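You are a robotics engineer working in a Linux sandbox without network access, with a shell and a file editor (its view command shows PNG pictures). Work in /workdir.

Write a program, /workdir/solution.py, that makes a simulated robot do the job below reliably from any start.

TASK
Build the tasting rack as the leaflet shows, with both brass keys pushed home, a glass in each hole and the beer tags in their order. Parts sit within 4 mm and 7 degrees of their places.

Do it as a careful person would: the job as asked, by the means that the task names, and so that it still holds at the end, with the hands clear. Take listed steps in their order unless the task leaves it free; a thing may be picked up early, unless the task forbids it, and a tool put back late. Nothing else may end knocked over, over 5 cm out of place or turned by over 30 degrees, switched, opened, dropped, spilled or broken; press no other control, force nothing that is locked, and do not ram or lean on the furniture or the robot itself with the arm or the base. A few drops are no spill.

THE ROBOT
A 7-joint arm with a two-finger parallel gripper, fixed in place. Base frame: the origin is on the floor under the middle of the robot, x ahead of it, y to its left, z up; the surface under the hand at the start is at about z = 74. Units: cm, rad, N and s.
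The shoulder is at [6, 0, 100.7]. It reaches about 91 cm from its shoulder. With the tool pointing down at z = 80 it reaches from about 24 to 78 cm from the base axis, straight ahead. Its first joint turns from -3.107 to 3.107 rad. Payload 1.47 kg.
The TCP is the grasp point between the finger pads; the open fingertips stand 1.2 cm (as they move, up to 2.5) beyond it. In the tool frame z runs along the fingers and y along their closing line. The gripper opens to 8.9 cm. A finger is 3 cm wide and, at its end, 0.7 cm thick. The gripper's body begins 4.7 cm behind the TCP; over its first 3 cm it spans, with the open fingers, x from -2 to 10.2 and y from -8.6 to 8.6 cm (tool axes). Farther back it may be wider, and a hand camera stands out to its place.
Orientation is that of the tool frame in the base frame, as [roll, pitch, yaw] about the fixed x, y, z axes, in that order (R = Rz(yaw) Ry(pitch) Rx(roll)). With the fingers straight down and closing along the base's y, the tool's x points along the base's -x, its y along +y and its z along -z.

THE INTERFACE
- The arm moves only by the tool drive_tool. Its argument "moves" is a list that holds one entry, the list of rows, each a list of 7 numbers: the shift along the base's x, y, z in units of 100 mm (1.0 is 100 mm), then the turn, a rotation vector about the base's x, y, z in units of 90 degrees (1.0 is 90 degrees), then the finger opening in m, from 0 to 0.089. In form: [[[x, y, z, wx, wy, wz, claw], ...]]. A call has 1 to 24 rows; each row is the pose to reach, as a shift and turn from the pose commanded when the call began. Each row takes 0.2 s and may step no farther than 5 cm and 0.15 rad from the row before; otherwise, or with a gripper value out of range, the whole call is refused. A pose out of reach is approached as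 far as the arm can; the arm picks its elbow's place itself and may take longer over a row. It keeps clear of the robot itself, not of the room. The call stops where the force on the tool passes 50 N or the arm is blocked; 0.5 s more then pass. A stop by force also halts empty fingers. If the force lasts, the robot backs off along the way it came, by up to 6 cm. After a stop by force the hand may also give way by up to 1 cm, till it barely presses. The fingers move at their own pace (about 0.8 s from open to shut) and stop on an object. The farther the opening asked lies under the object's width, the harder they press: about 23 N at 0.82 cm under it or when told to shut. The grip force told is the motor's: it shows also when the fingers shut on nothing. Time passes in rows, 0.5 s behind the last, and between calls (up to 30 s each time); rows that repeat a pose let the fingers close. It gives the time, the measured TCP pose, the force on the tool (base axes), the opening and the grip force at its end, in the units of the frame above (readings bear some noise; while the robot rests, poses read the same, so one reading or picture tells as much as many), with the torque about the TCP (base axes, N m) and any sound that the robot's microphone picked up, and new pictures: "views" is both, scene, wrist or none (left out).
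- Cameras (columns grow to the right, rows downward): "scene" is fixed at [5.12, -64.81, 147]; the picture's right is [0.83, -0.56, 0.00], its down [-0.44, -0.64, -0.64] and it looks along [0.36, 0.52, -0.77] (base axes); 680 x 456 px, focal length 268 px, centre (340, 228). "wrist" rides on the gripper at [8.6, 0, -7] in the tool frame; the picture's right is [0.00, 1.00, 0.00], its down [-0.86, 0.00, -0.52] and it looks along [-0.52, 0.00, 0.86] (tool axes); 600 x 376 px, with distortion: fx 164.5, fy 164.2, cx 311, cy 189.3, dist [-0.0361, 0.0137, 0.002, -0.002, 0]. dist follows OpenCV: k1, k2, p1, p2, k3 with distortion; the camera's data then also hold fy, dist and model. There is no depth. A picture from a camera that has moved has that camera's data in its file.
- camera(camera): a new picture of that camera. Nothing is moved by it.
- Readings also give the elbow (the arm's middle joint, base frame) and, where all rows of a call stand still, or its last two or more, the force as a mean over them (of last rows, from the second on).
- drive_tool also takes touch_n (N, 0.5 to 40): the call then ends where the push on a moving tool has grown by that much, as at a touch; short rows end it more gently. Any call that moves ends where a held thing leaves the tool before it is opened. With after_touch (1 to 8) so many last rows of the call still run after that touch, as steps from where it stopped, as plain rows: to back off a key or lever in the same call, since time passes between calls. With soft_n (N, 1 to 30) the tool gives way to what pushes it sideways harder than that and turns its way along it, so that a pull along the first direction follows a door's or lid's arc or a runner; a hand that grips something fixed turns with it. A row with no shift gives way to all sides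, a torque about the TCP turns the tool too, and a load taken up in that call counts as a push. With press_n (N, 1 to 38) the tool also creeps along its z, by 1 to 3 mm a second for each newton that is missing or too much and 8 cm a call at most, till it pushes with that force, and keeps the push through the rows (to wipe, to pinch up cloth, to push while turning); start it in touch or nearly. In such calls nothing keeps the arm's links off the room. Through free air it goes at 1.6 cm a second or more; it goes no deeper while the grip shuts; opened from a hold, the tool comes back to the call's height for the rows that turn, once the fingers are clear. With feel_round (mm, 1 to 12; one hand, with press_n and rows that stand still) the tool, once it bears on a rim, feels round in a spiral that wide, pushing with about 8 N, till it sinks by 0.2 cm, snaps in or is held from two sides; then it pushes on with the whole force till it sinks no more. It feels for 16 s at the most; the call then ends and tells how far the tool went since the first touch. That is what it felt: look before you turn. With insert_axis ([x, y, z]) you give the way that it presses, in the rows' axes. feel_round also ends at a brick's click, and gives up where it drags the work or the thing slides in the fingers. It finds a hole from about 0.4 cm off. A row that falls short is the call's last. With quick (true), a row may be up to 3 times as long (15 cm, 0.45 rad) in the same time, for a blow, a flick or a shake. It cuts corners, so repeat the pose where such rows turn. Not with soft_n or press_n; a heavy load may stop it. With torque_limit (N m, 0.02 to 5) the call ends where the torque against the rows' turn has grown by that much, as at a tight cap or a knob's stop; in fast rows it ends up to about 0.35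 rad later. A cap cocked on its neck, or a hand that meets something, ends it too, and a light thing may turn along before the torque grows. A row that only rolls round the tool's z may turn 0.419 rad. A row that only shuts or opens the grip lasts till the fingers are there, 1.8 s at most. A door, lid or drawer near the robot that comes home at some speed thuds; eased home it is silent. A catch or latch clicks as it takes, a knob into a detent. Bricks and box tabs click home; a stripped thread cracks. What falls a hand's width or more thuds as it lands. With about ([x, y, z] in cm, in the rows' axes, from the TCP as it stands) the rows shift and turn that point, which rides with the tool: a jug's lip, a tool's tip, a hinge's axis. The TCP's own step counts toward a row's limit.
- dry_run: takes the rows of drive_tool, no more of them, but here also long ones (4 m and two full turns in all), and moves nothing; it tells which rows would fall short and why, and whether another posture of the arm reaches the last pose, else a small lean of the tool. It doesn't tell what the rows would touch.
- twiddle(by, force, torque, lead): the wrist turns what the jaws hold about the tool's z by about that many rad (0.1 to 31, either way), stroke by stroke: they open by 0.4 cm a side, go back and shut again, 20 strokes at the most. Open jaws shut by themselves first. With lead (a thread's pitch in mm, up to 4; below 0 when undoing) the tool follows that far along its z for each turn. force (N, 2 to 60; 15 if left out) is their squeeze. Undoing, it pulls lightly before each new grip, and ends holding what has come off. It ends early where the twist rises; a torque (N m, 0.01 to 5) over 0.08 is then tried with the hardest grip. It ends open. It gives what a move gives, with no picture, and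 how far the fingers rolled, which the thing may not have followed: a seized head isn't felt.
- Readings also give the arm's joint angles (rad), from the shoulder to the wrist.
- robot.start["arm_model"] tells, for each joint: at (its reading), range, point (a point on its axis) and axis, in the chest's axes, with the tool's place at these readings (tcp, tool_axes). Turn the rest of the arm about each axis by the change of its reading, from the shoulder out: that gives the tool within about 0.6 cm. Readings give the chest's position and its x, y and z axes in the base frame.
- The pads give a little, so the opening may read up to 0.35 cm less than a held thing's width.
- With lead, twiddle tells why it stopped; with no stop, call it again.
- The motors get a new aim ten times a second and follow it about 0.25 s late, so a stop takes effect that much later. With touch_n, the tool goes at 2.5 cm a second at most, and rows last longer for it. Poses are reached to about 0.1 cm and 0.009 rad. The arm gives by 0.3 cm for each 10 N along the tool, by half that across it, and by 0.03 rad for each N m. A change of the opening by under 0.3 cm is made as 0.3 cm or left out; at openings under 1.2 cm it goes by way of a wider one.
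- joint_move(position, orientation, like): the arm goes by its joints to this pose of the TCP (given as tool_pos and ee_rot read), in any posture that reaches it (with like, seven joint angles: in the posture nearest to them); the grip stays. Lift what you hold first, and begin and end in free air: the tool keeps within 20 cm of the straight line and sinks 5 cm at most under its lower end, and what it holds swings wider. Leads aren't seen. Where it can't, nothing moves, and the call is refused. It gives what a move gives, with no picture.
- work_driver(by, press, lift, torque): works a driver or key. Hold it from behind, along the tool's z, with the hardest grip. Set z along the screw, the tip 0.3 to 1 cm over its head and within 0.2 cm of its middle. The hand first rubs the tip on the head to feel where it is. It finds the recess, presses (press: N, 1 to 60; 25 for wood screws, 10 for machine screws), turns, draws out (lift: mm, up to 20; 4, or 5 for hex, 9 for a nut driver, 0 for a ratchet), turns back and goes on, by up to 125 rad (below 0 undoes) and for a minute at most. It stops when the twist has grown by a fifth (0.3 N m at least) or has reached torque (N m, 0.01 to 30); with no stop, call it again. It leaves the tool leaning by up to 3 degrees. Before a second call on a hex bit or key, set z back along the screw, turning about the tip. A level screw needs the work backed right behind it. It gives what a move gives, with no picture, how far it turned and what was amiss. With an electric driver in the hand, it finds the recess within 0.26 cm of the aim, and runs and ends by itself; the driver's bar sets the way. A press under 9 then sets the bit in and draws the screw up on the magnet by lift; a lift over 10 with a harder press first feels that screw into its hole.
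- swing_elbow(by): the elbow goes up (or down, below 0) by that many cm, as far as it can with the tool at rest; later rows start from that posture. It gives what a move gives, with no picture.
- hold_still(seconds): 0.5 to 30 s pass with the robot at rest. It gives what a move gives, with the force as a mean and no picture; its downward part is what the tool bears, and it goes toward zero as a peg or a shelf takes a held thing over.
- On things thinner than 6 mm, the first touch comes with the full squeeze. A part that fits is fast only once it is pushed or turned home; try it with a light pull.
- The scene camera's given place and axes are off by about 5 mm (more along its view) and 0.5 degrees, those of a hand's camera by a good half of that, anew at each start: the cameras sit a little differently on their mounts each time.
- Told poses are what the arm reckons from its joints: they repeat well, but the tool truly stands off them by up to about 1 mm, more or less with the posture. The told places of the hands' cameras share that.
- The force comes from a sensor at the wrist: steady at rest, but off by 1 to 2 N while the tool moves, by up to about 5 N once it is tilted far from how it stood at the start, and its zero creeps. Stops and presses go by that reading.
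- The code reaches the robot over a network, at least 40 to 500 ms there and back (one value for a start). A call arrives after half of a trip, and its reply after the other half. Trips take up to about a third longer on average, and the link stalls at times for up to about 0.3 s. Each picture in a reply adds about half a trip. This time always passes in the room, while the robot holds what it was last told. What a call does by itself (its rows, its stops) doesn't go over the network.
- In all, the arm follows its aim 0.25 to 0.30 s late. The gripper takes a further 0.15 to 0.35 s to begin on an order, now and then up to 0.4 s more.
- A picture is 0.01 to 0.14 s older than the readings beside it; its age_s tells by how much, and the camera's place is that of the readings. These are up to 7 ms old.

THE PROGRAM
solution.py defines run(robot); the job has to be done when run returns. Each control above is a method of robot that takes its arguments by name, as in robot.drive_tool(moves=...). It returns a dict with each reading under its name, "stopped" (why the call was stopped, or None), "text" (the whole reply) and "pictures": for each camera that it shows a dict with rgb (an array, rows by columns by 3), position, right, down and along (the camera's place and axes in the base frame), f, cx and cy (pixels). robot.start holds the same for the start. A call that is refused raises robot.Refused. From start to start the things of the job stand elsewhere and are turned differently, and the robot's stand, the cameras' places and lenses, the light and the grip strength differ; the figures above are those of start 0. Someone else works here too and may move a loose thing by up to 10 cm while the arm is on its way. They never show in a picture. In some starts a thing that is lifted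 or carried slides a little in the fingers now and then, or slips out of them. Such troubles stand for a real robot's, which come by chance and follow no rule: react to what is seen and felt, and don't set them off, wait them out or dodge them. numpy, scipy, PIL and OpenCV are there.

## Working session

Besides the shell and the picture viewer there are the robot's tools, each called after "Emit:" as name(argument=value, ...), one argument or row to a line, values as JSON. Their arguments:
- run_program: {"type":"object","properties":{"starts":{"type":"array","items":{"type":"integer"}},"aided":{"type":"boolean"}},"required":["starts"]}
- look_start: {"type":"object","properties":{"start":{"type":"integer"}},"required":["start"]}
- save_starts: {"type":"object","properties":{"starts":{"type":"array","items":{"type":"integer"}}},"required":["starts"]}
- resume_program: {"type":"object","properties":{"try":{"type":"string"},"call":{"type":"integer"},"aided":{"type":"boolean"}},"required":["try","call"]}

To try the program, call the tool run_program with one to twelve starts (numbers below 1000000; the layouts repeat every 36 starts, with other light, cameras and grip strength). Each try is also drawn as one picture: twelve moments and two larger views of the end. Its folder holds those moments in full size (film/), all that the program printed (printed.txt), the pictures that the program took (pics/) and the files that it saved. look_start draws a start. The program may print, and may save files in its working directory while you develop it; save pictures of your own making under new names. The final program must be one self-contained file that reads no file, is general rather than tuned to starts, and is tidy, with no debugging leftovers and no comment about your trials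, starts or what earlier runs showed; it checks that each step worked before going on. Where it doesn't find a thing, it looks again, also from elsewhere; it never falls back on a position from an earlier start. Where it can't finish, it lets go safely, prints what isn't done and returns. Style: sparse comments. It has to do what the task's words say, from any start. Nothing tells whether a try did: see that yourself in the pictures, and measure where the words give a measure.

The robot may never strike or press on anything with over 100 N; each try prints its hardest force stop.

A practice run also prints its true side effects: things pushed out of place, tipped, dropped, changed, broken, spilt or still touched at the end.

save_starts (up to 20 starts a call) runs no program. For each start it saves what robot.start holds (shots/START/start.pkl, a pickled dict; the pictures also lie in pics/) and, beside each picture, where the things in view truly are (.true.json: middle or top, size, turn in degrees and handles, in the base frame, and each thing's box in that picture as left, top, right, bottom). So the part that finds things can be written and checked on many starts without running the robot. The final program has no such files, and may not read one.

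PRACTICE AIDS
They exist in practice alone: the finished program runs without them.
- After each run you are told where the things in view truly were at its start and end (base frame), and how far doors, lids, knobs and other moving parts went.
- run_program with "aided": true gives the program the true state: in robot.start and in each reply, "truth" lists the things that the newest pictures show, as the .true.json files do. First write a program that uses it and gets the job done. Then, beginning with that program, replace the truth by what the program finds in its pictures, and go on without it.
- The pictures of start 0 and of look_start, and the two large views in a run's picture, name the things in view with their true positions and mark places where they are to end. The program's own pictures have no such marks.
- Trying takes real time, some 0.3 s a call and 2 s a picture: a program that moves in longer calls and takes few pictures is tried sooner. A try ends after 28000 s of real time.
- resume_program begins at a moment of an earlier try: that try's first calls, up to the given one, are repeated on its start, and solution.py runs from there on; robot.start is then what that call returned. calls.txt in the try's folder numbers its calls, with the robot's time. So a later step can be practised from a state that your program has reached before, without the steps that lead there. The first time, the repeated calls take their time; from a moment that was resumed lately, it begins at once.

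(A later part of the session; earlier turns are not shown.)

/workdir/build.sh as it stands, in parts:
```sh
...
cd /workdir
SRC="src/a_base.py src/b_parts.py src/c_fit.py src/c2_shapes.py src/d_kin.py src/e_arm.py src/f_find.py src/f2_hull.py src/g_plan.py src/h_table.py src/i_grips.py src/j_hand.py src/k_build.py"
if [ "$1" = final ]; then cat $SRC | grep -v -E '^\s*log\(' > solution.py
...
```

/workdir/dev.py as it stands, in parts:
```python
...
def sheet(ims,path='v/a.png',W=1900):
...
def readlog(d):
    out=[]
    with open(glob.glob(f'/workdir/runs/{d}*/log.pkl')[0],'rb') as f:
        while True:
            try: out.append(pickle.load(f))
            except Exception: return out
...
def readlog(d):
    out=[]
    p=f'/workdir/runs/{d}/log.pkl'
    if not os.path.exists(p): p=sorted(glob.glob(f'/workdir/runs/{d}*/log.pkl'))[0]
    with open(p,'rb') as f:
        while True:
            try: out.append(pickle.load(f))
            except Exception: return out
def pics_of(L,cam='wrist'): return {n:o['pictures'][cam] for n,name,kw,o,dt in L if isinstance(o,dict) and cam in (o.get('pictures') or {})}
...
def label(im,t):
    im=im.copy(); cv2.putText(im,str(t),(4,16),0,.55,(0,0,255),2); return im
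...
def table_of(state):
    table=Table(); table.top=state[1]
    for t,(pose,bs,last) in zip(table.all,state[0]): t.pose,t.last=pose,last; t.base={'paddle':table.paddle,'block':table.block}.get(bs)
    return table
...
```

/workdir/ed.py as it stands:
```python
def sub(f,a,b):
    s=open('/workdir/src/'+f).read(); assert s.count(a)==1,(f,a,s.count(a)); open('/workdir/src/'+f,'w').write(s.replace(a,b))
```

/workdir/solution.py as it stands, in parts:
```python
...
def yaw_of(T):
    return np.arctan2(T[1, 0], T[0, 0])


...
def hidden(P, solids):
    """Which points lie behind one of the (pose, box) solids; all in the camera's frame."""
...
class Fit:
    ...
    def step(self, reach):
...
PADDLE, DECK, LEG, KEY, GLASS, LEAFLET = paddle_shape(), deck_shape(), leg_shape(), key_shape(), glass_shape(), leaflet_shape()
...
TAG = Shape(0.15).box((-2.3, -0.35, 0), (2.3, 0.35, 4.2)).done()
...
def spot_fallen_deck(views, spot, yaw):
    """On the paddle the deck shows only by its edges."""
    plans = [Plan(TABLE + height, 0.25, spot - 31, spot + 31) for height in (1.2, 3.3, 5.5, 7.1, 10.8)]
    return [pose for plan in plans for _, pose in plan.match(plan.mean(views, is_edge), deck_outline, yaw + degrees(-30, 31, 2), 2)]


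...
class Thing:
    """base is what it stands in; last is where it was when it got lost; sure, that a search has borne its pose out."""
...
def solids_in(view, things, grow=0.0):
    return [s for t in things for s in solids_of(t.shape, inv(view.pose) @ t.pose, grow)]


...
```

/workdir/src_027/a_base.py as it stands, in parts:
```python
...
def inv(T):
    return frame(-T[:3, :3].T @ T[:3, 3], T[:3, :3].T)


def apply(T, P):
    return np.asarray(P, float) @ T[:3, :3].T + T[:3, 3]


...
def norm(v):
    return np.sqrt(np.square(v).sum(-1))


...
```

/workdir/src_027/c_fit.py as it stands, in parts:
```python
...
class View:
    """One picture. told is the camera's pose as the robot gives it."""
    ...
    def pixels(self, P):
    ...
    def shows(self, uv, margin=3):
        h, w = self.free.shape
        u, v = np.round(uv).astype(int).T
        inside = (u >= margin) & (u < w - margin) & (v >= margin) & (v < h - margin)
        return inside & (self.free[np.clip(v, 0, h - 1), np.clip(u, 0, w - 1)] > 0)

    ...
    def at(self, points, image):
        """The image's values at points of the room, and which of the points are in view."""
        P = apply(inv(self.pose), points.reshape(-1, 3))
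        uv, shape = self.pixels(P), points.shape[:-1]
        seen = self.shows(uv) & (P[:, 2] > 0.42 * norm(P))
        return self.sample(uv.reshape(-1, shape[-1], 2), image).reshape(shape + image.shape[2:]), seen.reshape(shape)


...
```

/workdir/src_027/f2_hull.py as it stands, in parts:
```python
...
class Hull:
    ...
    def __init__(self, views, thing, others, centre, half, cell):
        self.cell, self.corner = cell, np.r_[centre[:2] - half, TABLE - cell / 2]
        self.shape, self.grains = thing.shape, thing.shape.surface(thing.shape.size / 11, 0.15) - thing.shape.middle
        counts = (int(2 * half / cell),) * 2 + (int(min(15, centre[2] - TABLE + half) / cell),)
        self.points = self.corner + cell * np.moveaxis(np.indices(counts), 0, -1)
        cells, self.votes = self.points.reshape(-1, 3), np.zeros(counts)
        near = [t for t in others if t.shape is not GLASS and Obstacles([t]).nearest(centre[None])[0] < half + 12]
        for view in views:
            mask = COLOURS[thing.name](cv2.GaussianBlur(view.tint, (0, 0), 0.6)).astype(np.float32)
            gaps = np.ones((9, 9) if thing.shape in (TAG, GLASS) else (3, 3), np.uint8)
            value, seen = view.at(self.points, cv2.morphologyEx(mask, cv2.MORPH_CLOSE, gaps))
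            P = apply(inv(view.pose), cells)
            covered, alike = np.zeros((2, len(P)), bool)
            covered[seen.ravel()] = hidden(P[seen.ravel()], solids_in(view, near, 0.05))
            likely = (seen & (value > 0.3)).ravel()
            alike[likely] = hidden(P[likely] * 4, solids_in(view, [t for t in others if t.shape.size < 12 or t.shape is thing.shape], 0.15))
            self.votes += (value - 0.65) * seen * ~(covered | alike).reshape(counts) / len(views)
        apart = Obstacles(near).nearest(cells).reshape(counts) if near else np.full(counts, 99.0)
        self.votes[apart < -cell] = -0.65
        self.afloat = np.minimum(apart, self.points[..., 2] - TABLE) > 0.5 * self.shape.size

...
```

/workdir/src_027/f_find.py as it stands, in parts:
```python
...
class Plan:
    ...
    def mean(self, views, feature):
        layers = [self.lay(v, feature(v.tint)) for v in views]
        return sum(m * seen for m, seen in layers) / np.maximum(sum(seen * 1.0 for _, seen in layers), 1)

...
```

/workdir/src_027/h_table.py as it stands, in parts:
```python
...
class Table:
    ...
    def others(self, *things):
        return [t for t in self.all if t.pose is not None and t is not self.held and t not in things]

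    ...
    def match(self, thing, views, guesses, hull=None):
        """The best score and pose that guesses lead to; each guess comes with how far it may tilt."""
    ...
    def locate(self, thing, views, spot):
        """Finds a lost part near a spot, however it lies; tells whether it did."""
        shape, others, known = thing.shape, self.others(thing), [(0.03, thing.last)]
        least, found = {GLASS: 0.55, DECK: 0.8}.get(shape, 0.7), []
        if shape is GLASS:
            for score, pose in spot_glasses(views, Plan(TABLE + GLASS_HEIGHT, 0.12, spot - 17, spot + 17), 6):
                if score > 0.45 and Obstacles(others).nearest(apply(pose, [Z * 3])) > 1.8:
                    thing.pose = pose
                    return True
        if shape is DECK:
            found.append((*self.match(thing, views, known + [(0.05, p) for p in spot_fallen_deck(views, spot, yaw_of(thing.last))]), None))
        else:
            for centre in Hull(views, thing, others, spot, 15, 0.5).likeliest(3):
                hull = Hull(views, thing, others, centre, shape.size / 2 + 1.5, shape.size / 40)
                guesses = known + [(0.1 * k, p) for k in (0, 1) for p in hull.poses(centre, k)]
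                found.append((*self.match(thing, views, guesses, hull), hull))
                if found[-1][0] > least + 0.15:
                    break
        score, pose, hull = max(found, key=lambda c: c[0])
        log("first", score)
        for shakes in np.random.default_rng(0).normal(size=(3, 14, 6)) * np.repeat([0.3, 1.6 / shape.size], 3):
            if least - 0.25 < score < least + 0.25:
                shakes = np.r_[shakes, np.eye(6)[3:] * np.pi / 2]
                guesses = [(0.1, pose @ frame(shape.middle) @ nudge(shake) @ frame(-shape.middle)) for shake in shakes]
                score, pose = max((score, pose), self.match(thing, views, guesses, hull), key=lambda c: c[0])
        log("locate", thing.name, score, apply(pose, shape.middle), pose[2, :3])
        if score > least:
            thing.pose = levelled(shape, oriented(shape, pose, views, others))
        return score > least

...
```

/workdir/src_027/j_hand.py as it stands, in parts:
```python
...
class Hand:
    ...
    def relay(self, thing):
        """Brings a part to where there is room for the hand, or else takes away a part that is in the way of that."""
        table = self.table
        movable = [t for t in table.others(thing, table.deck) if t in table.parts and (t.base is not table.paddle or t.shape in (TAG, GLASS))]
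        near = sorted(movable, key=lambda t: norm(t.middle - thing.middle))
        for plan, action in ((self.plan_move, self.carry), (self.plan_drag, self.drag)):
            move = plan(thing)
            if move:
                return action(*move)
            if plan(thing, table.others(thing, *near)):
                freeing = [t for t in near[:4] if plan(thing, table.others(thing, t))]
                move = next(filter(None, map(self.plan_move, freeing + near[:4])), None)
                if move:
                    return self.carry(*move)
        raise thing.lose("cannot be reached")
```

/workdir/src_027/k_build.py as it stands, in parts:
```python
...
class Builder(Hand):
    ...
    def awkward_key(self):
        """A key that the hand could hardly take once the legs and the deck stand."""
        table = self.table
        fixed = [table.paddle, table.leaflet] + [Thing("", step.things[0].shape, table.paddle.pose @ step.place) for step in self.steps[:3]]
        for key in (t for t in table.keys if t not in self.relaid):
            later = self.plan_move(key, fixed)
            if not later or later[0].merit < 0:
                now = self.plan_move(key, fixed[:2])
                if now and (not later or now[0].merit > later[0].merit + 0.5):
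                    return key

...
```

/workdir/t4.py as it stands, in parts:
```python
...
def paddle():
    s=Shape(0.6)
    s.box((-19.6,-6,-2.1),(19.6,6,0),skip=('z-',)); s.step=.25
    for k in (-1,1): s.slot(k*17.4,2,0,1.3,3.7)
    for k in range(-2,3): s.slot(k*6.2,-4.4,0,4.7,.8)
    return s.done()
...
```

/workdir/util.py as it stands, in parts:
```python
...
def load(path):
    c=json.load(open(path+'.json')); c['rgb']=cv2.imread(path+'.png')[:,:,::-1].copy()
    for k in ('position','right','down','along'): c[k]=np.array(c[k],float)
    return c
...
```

```bash
cd /workdir && cat > q43.py <<'E'
exec(open('/workdir/dev.py').read())
ims=[]
for f in sorted(glob.glob('v/rev_*.pkl')):
    run_name=f[6:-4]; state,V,tint=pickle.load(open(f,'rb'))[-1]; table=table_of(state); T=table.leaflet.pose
    mount=inv(V[0][0])@V[0][1]
    P=list(pics_of(readlog(run_name)).values())
    xs,ys=np.meshgrid(np.linspace(-21,21,460),np.linspace(31,0,340)); pts=apply(T,np.stack([xs,ys,0*xs],-1).reshape(-1,3)).reshape(340,460,3)
    best=None
    for p in P:
        v=View(p,8.89); v.pose=v.told@mount
        c=pts[::40,::40].reshape(-1,3); Pc=apply(inv(v.pose),c); uv=v.pixels(Pc); seen=v.shows(uv)&(Pc[:,2]>0.42*norm(Pc))
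        if seen.mean()>0.9:
            a=cv2.contourArea(cv2.convexHull(uv[seen].astype(np.float32)))
            if best is None or a>best[0]: best=(a,v)
    if best: ims.append(label(best[1].at(pts,best[1].rgb)[0][:,:,::-1].astype(np.uint8),run_name))
sheet(ims[::2][:12],W=1900)
E
OMP_NUM_THREADS=1 python3 q43.py
```

```text
Traceback (most recent call last):
  File "/workdir/q43.py", line 16, in <module>
    sheet(ims[::2][:12],W=1900)
    ~~~~~^^^^^^^^^^^^^^^^^^^^^^
  File "<string>", line 32, in sheet
ValueError: max() iterable argument is empty
```

View /workdir/v/a.png

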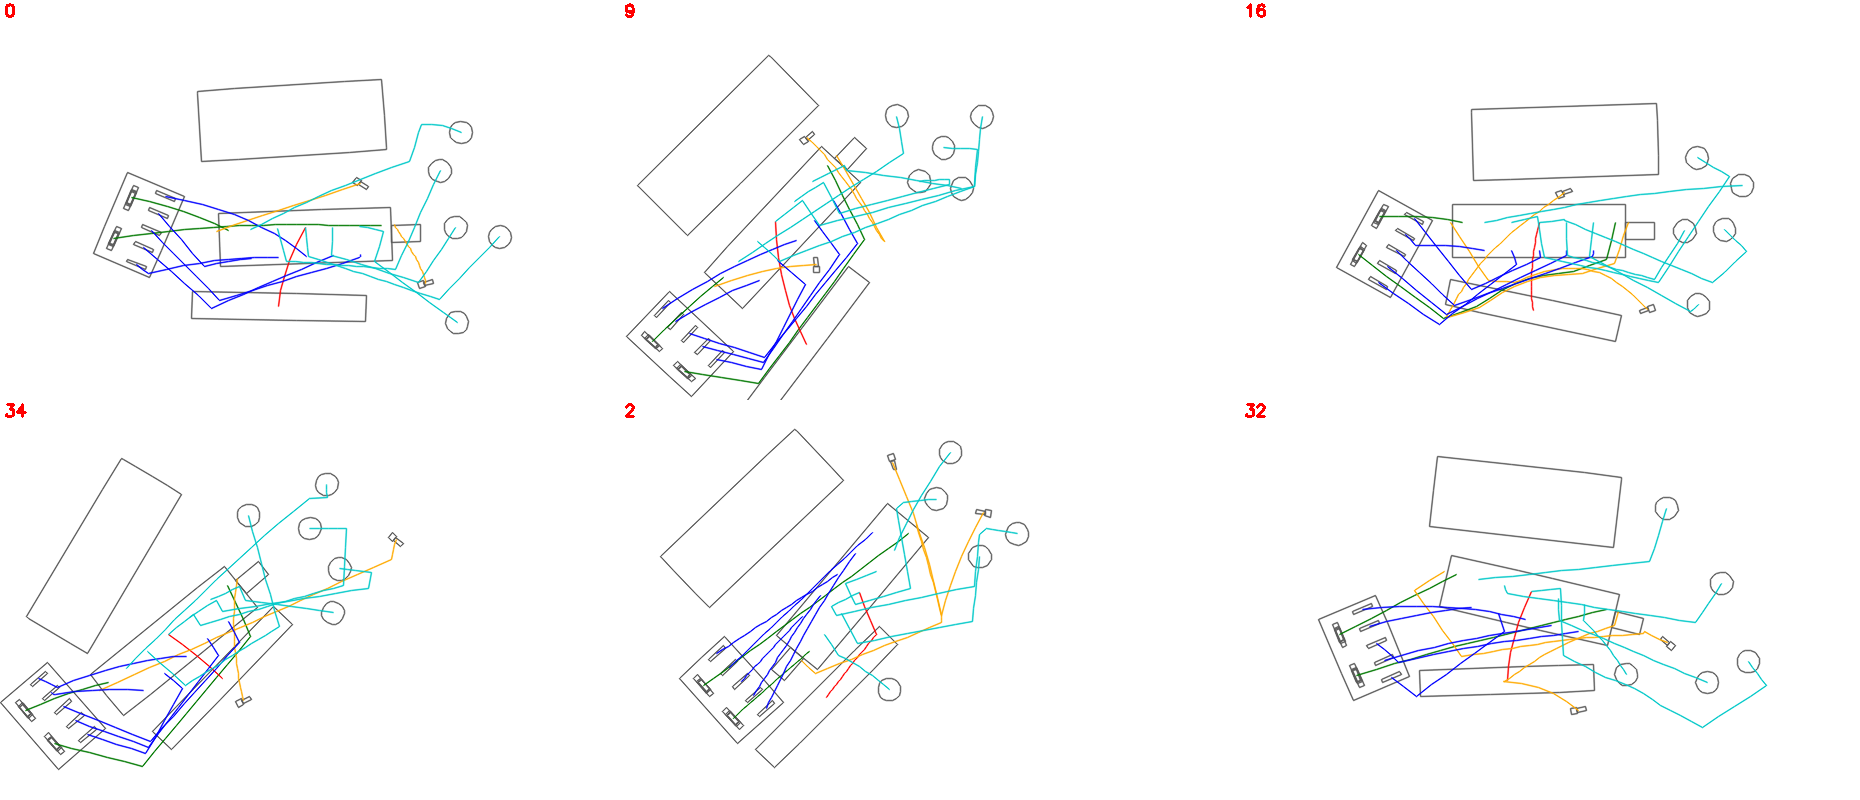

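```bash
cd /workdir && sed -i 's/if seen.mean()>0.9:/if seen.mean()>0.45:/; s/a=cv2.contourArea(cv2.convexHull(uv\[seen\].astype(np.float32)))/a=cv2.contourArea(cv2.convexHull(uv[seen].astype(np.float32)))*seen.mean()**3/; s#v/a.png##; s/sheet(ims\[::2\]\[:12\],W=1900)/sheet(ims[::2][:12],"v\/leaf.png",W=1900)/' q43.py && OMP_NUM_THREADS=1 python3 q43.py && ls -la v/leaf.png
```

```text
-rw-r--r-- 1 agent agent 1984344 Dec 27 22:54 v/leaf.png
```

View /workdir/v/leaf.png

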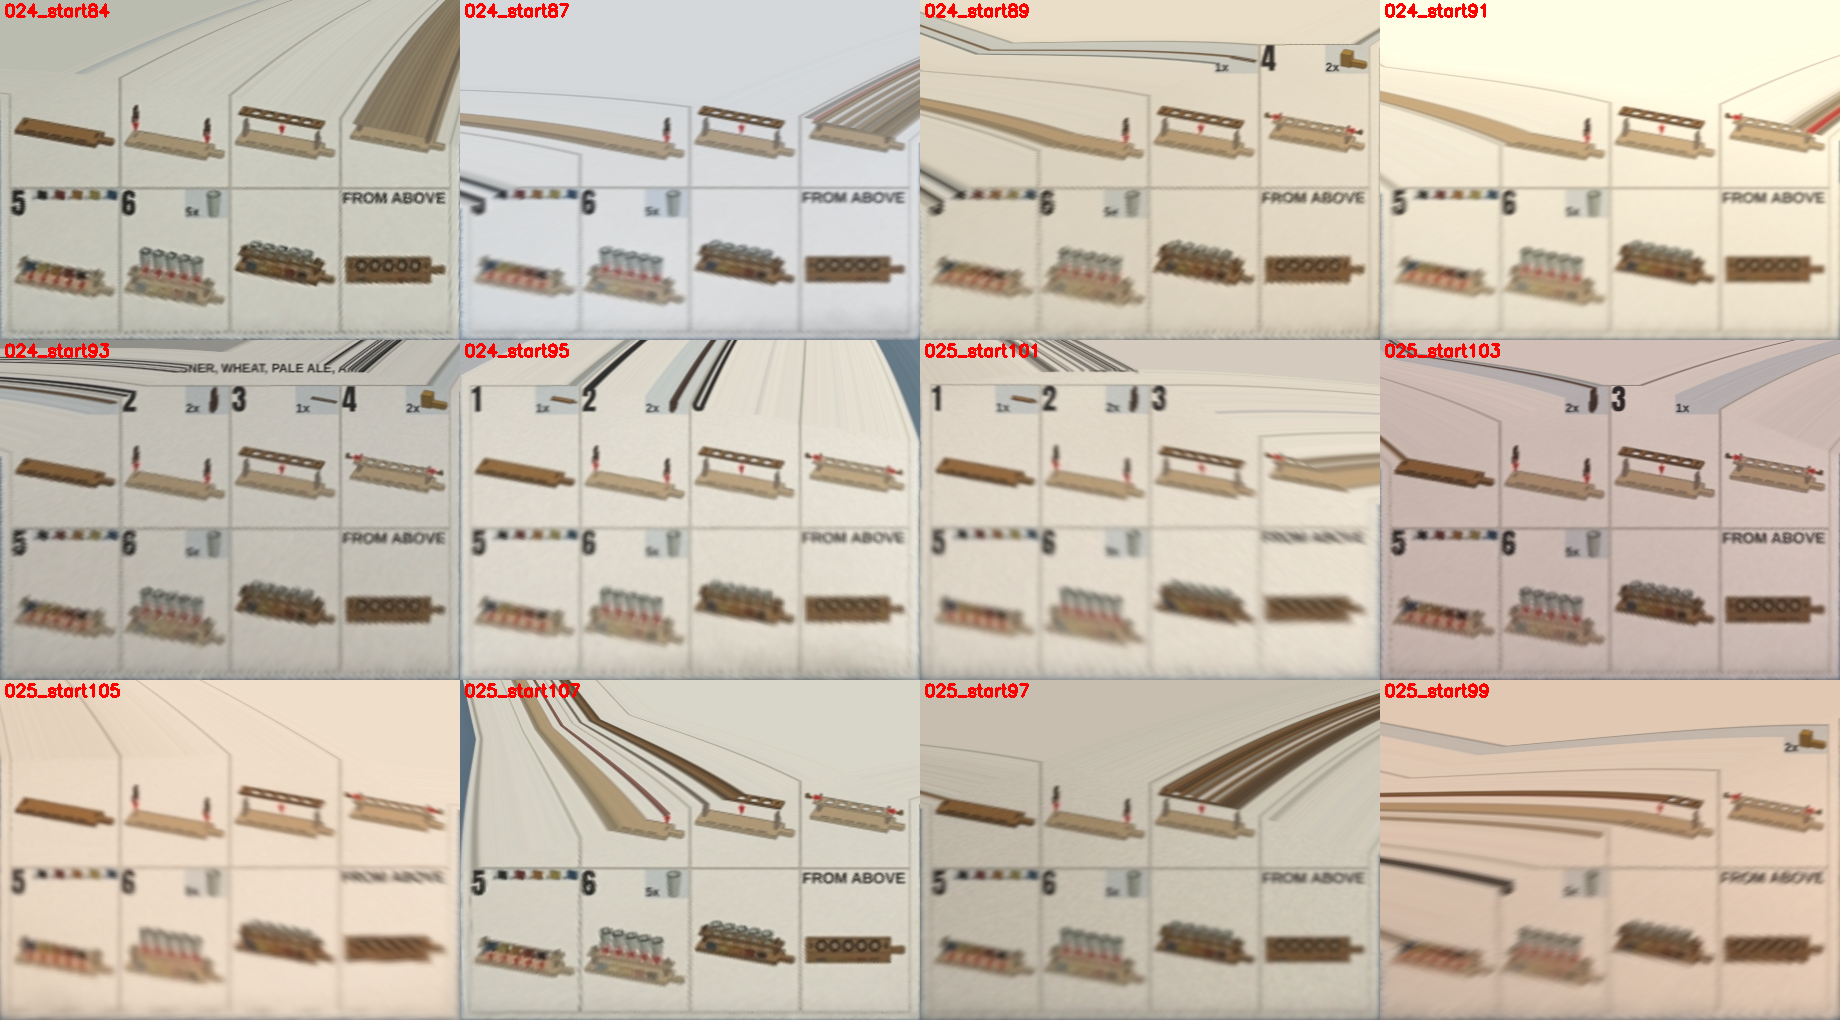

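```bash
cd /workdir && cat > /tmp/e.py <<'E'
exec(open('/workdir/ed.py').read())
sub('f2_hull.py','''            alike[likely] = hidden(P[likely] * 4, solids_in(view, [t for t in others if t.shape.size < 12 or t.shape is thing.shape], 0.15))
''','''            rivals = [t for t in others if t.shape.size < 12 or t.shape is thing.shape]
            alike[likely] = hidden(P[likely] * 4, solids_in(view, rivals, 0.15))
''')
sub('h_table.py','''            found.append((*self.match(thing, views, known + [(0.05, p) for p in spot_fallen_deck(views, spot, yaw_of(thing.last))]), None))
''','''            guesses = known + [(0.05, p) for p in spot_fallen_deck(views, spot, yaw_of(thing.last))]
            found.append((*self.match(thing, views, guesses), None))
''')
sub('j_hand.py','''        movable = [t for t in table.others(thing, table.deck) if t in table.parts and (t.base is not table.paddle or t.shape in (TAG, GLASS))]
''','''        movable = [t for t in table.others(thing, table.deck)
                   if t in table.parts and (t.base is not table.paddle or t.shape in (TAG, GLASS))]
''')
sub('k_build.py','''        fixed = [table.paddle, table.leaflet] + [Thing("", step.things[0].shape, table.paddle.pose @ step.place) for step in self.steps[:3]]
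''','''        fixed = [table.paddle, table.leaflet]
        fixed += [Thing("", step.things[0].shape, table.paddle.pose @ step.place) for step in self.steps[:3]]
''')
E
python3 /tmp/e.py && sed -n '/^class Hull/,/def likeliest/p' src/f2_hull.py && ./build.sh final && python3 unused.py && cp solution.py final_028.py && md5sum solution.py; python3 -m pyflakes solution.py 2>&1 | head
```

```text
class Hull:
    """A grid of cells above the table, each with the votes of all views that it is filled by a thing of one colour."""

    def __init__(self, views, thing, others, centre, half, cell):
        self.cell, self.corner = cell, np.r_[centre[:2] - half, TABLE - cell / 2]
        self.shape, self.grains = thing.shape, thing.shape.surface(thing.shape.size / 11, 0.15) - thing.shape.middle
        counts = (int(2 * half / cell),) * 2 + (int(min(15, centre[2] - TABLE + half) / cell),)
        self.points = self.corner + cell * np.moveaxis(np.indices(counts), 0, -1)
        cells, self.votes = self.points.reshape(-1, 3), np.zeros(counts)
        near = [t for t in others if t.shape is not GLASS and Obstacles([t]).nearest(centre[None])[0] < half + 12]
        for view in views:
            mask = COLOURS[thing.name](cv2.GaussianBlur(view.tint, (0, 0), 0.6)).astype(np.float32)
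            gaps = np.ones((9, 9) if thing.shape in (TAG, GLASS) else (3, 3), np.uint8)
            value, seen = view.at(self.points, cv2.morphologyEx(mask, cv2.MORPH_CLOSE, gaps))
            P = apply(inv(view.pose), cells)
            covered, alike = np.zeros((2, len(P)), bool)
            covered[seen.ravel()] = hidden(P[seen.ravel()], solids_in(view, near, 0.05))
            likely = (seen & (value > 0.3)).ravel()
            rivals = [t for t in others if t.shape.size < 12 or t.shape is thing.shape]
            alike[likely] = hidden(P[likely] * 4, solids_in(view, rivals, 0.15))
            self.votes += (value - 0.65) * seen * ~(covered | alike).reshape(counts) / len(views)
        apart = Obstacles(near).nearest(cells).reshape(counts) if near else np.full(counts, 99.0)
        self.votes[apart < -cell] = -0.65
        self.afloat = np.minimum(apart, self.points[..., 2] - TABLE) > 0.5 * self.shape.size

    def likeliest(self, count):
1949 solution.py
unused def run
long lines 15 137
[]
f8be91c121e07e7cdcd4ecd6184b45c1  solution.py
python3.13: No module named pyflakes
```

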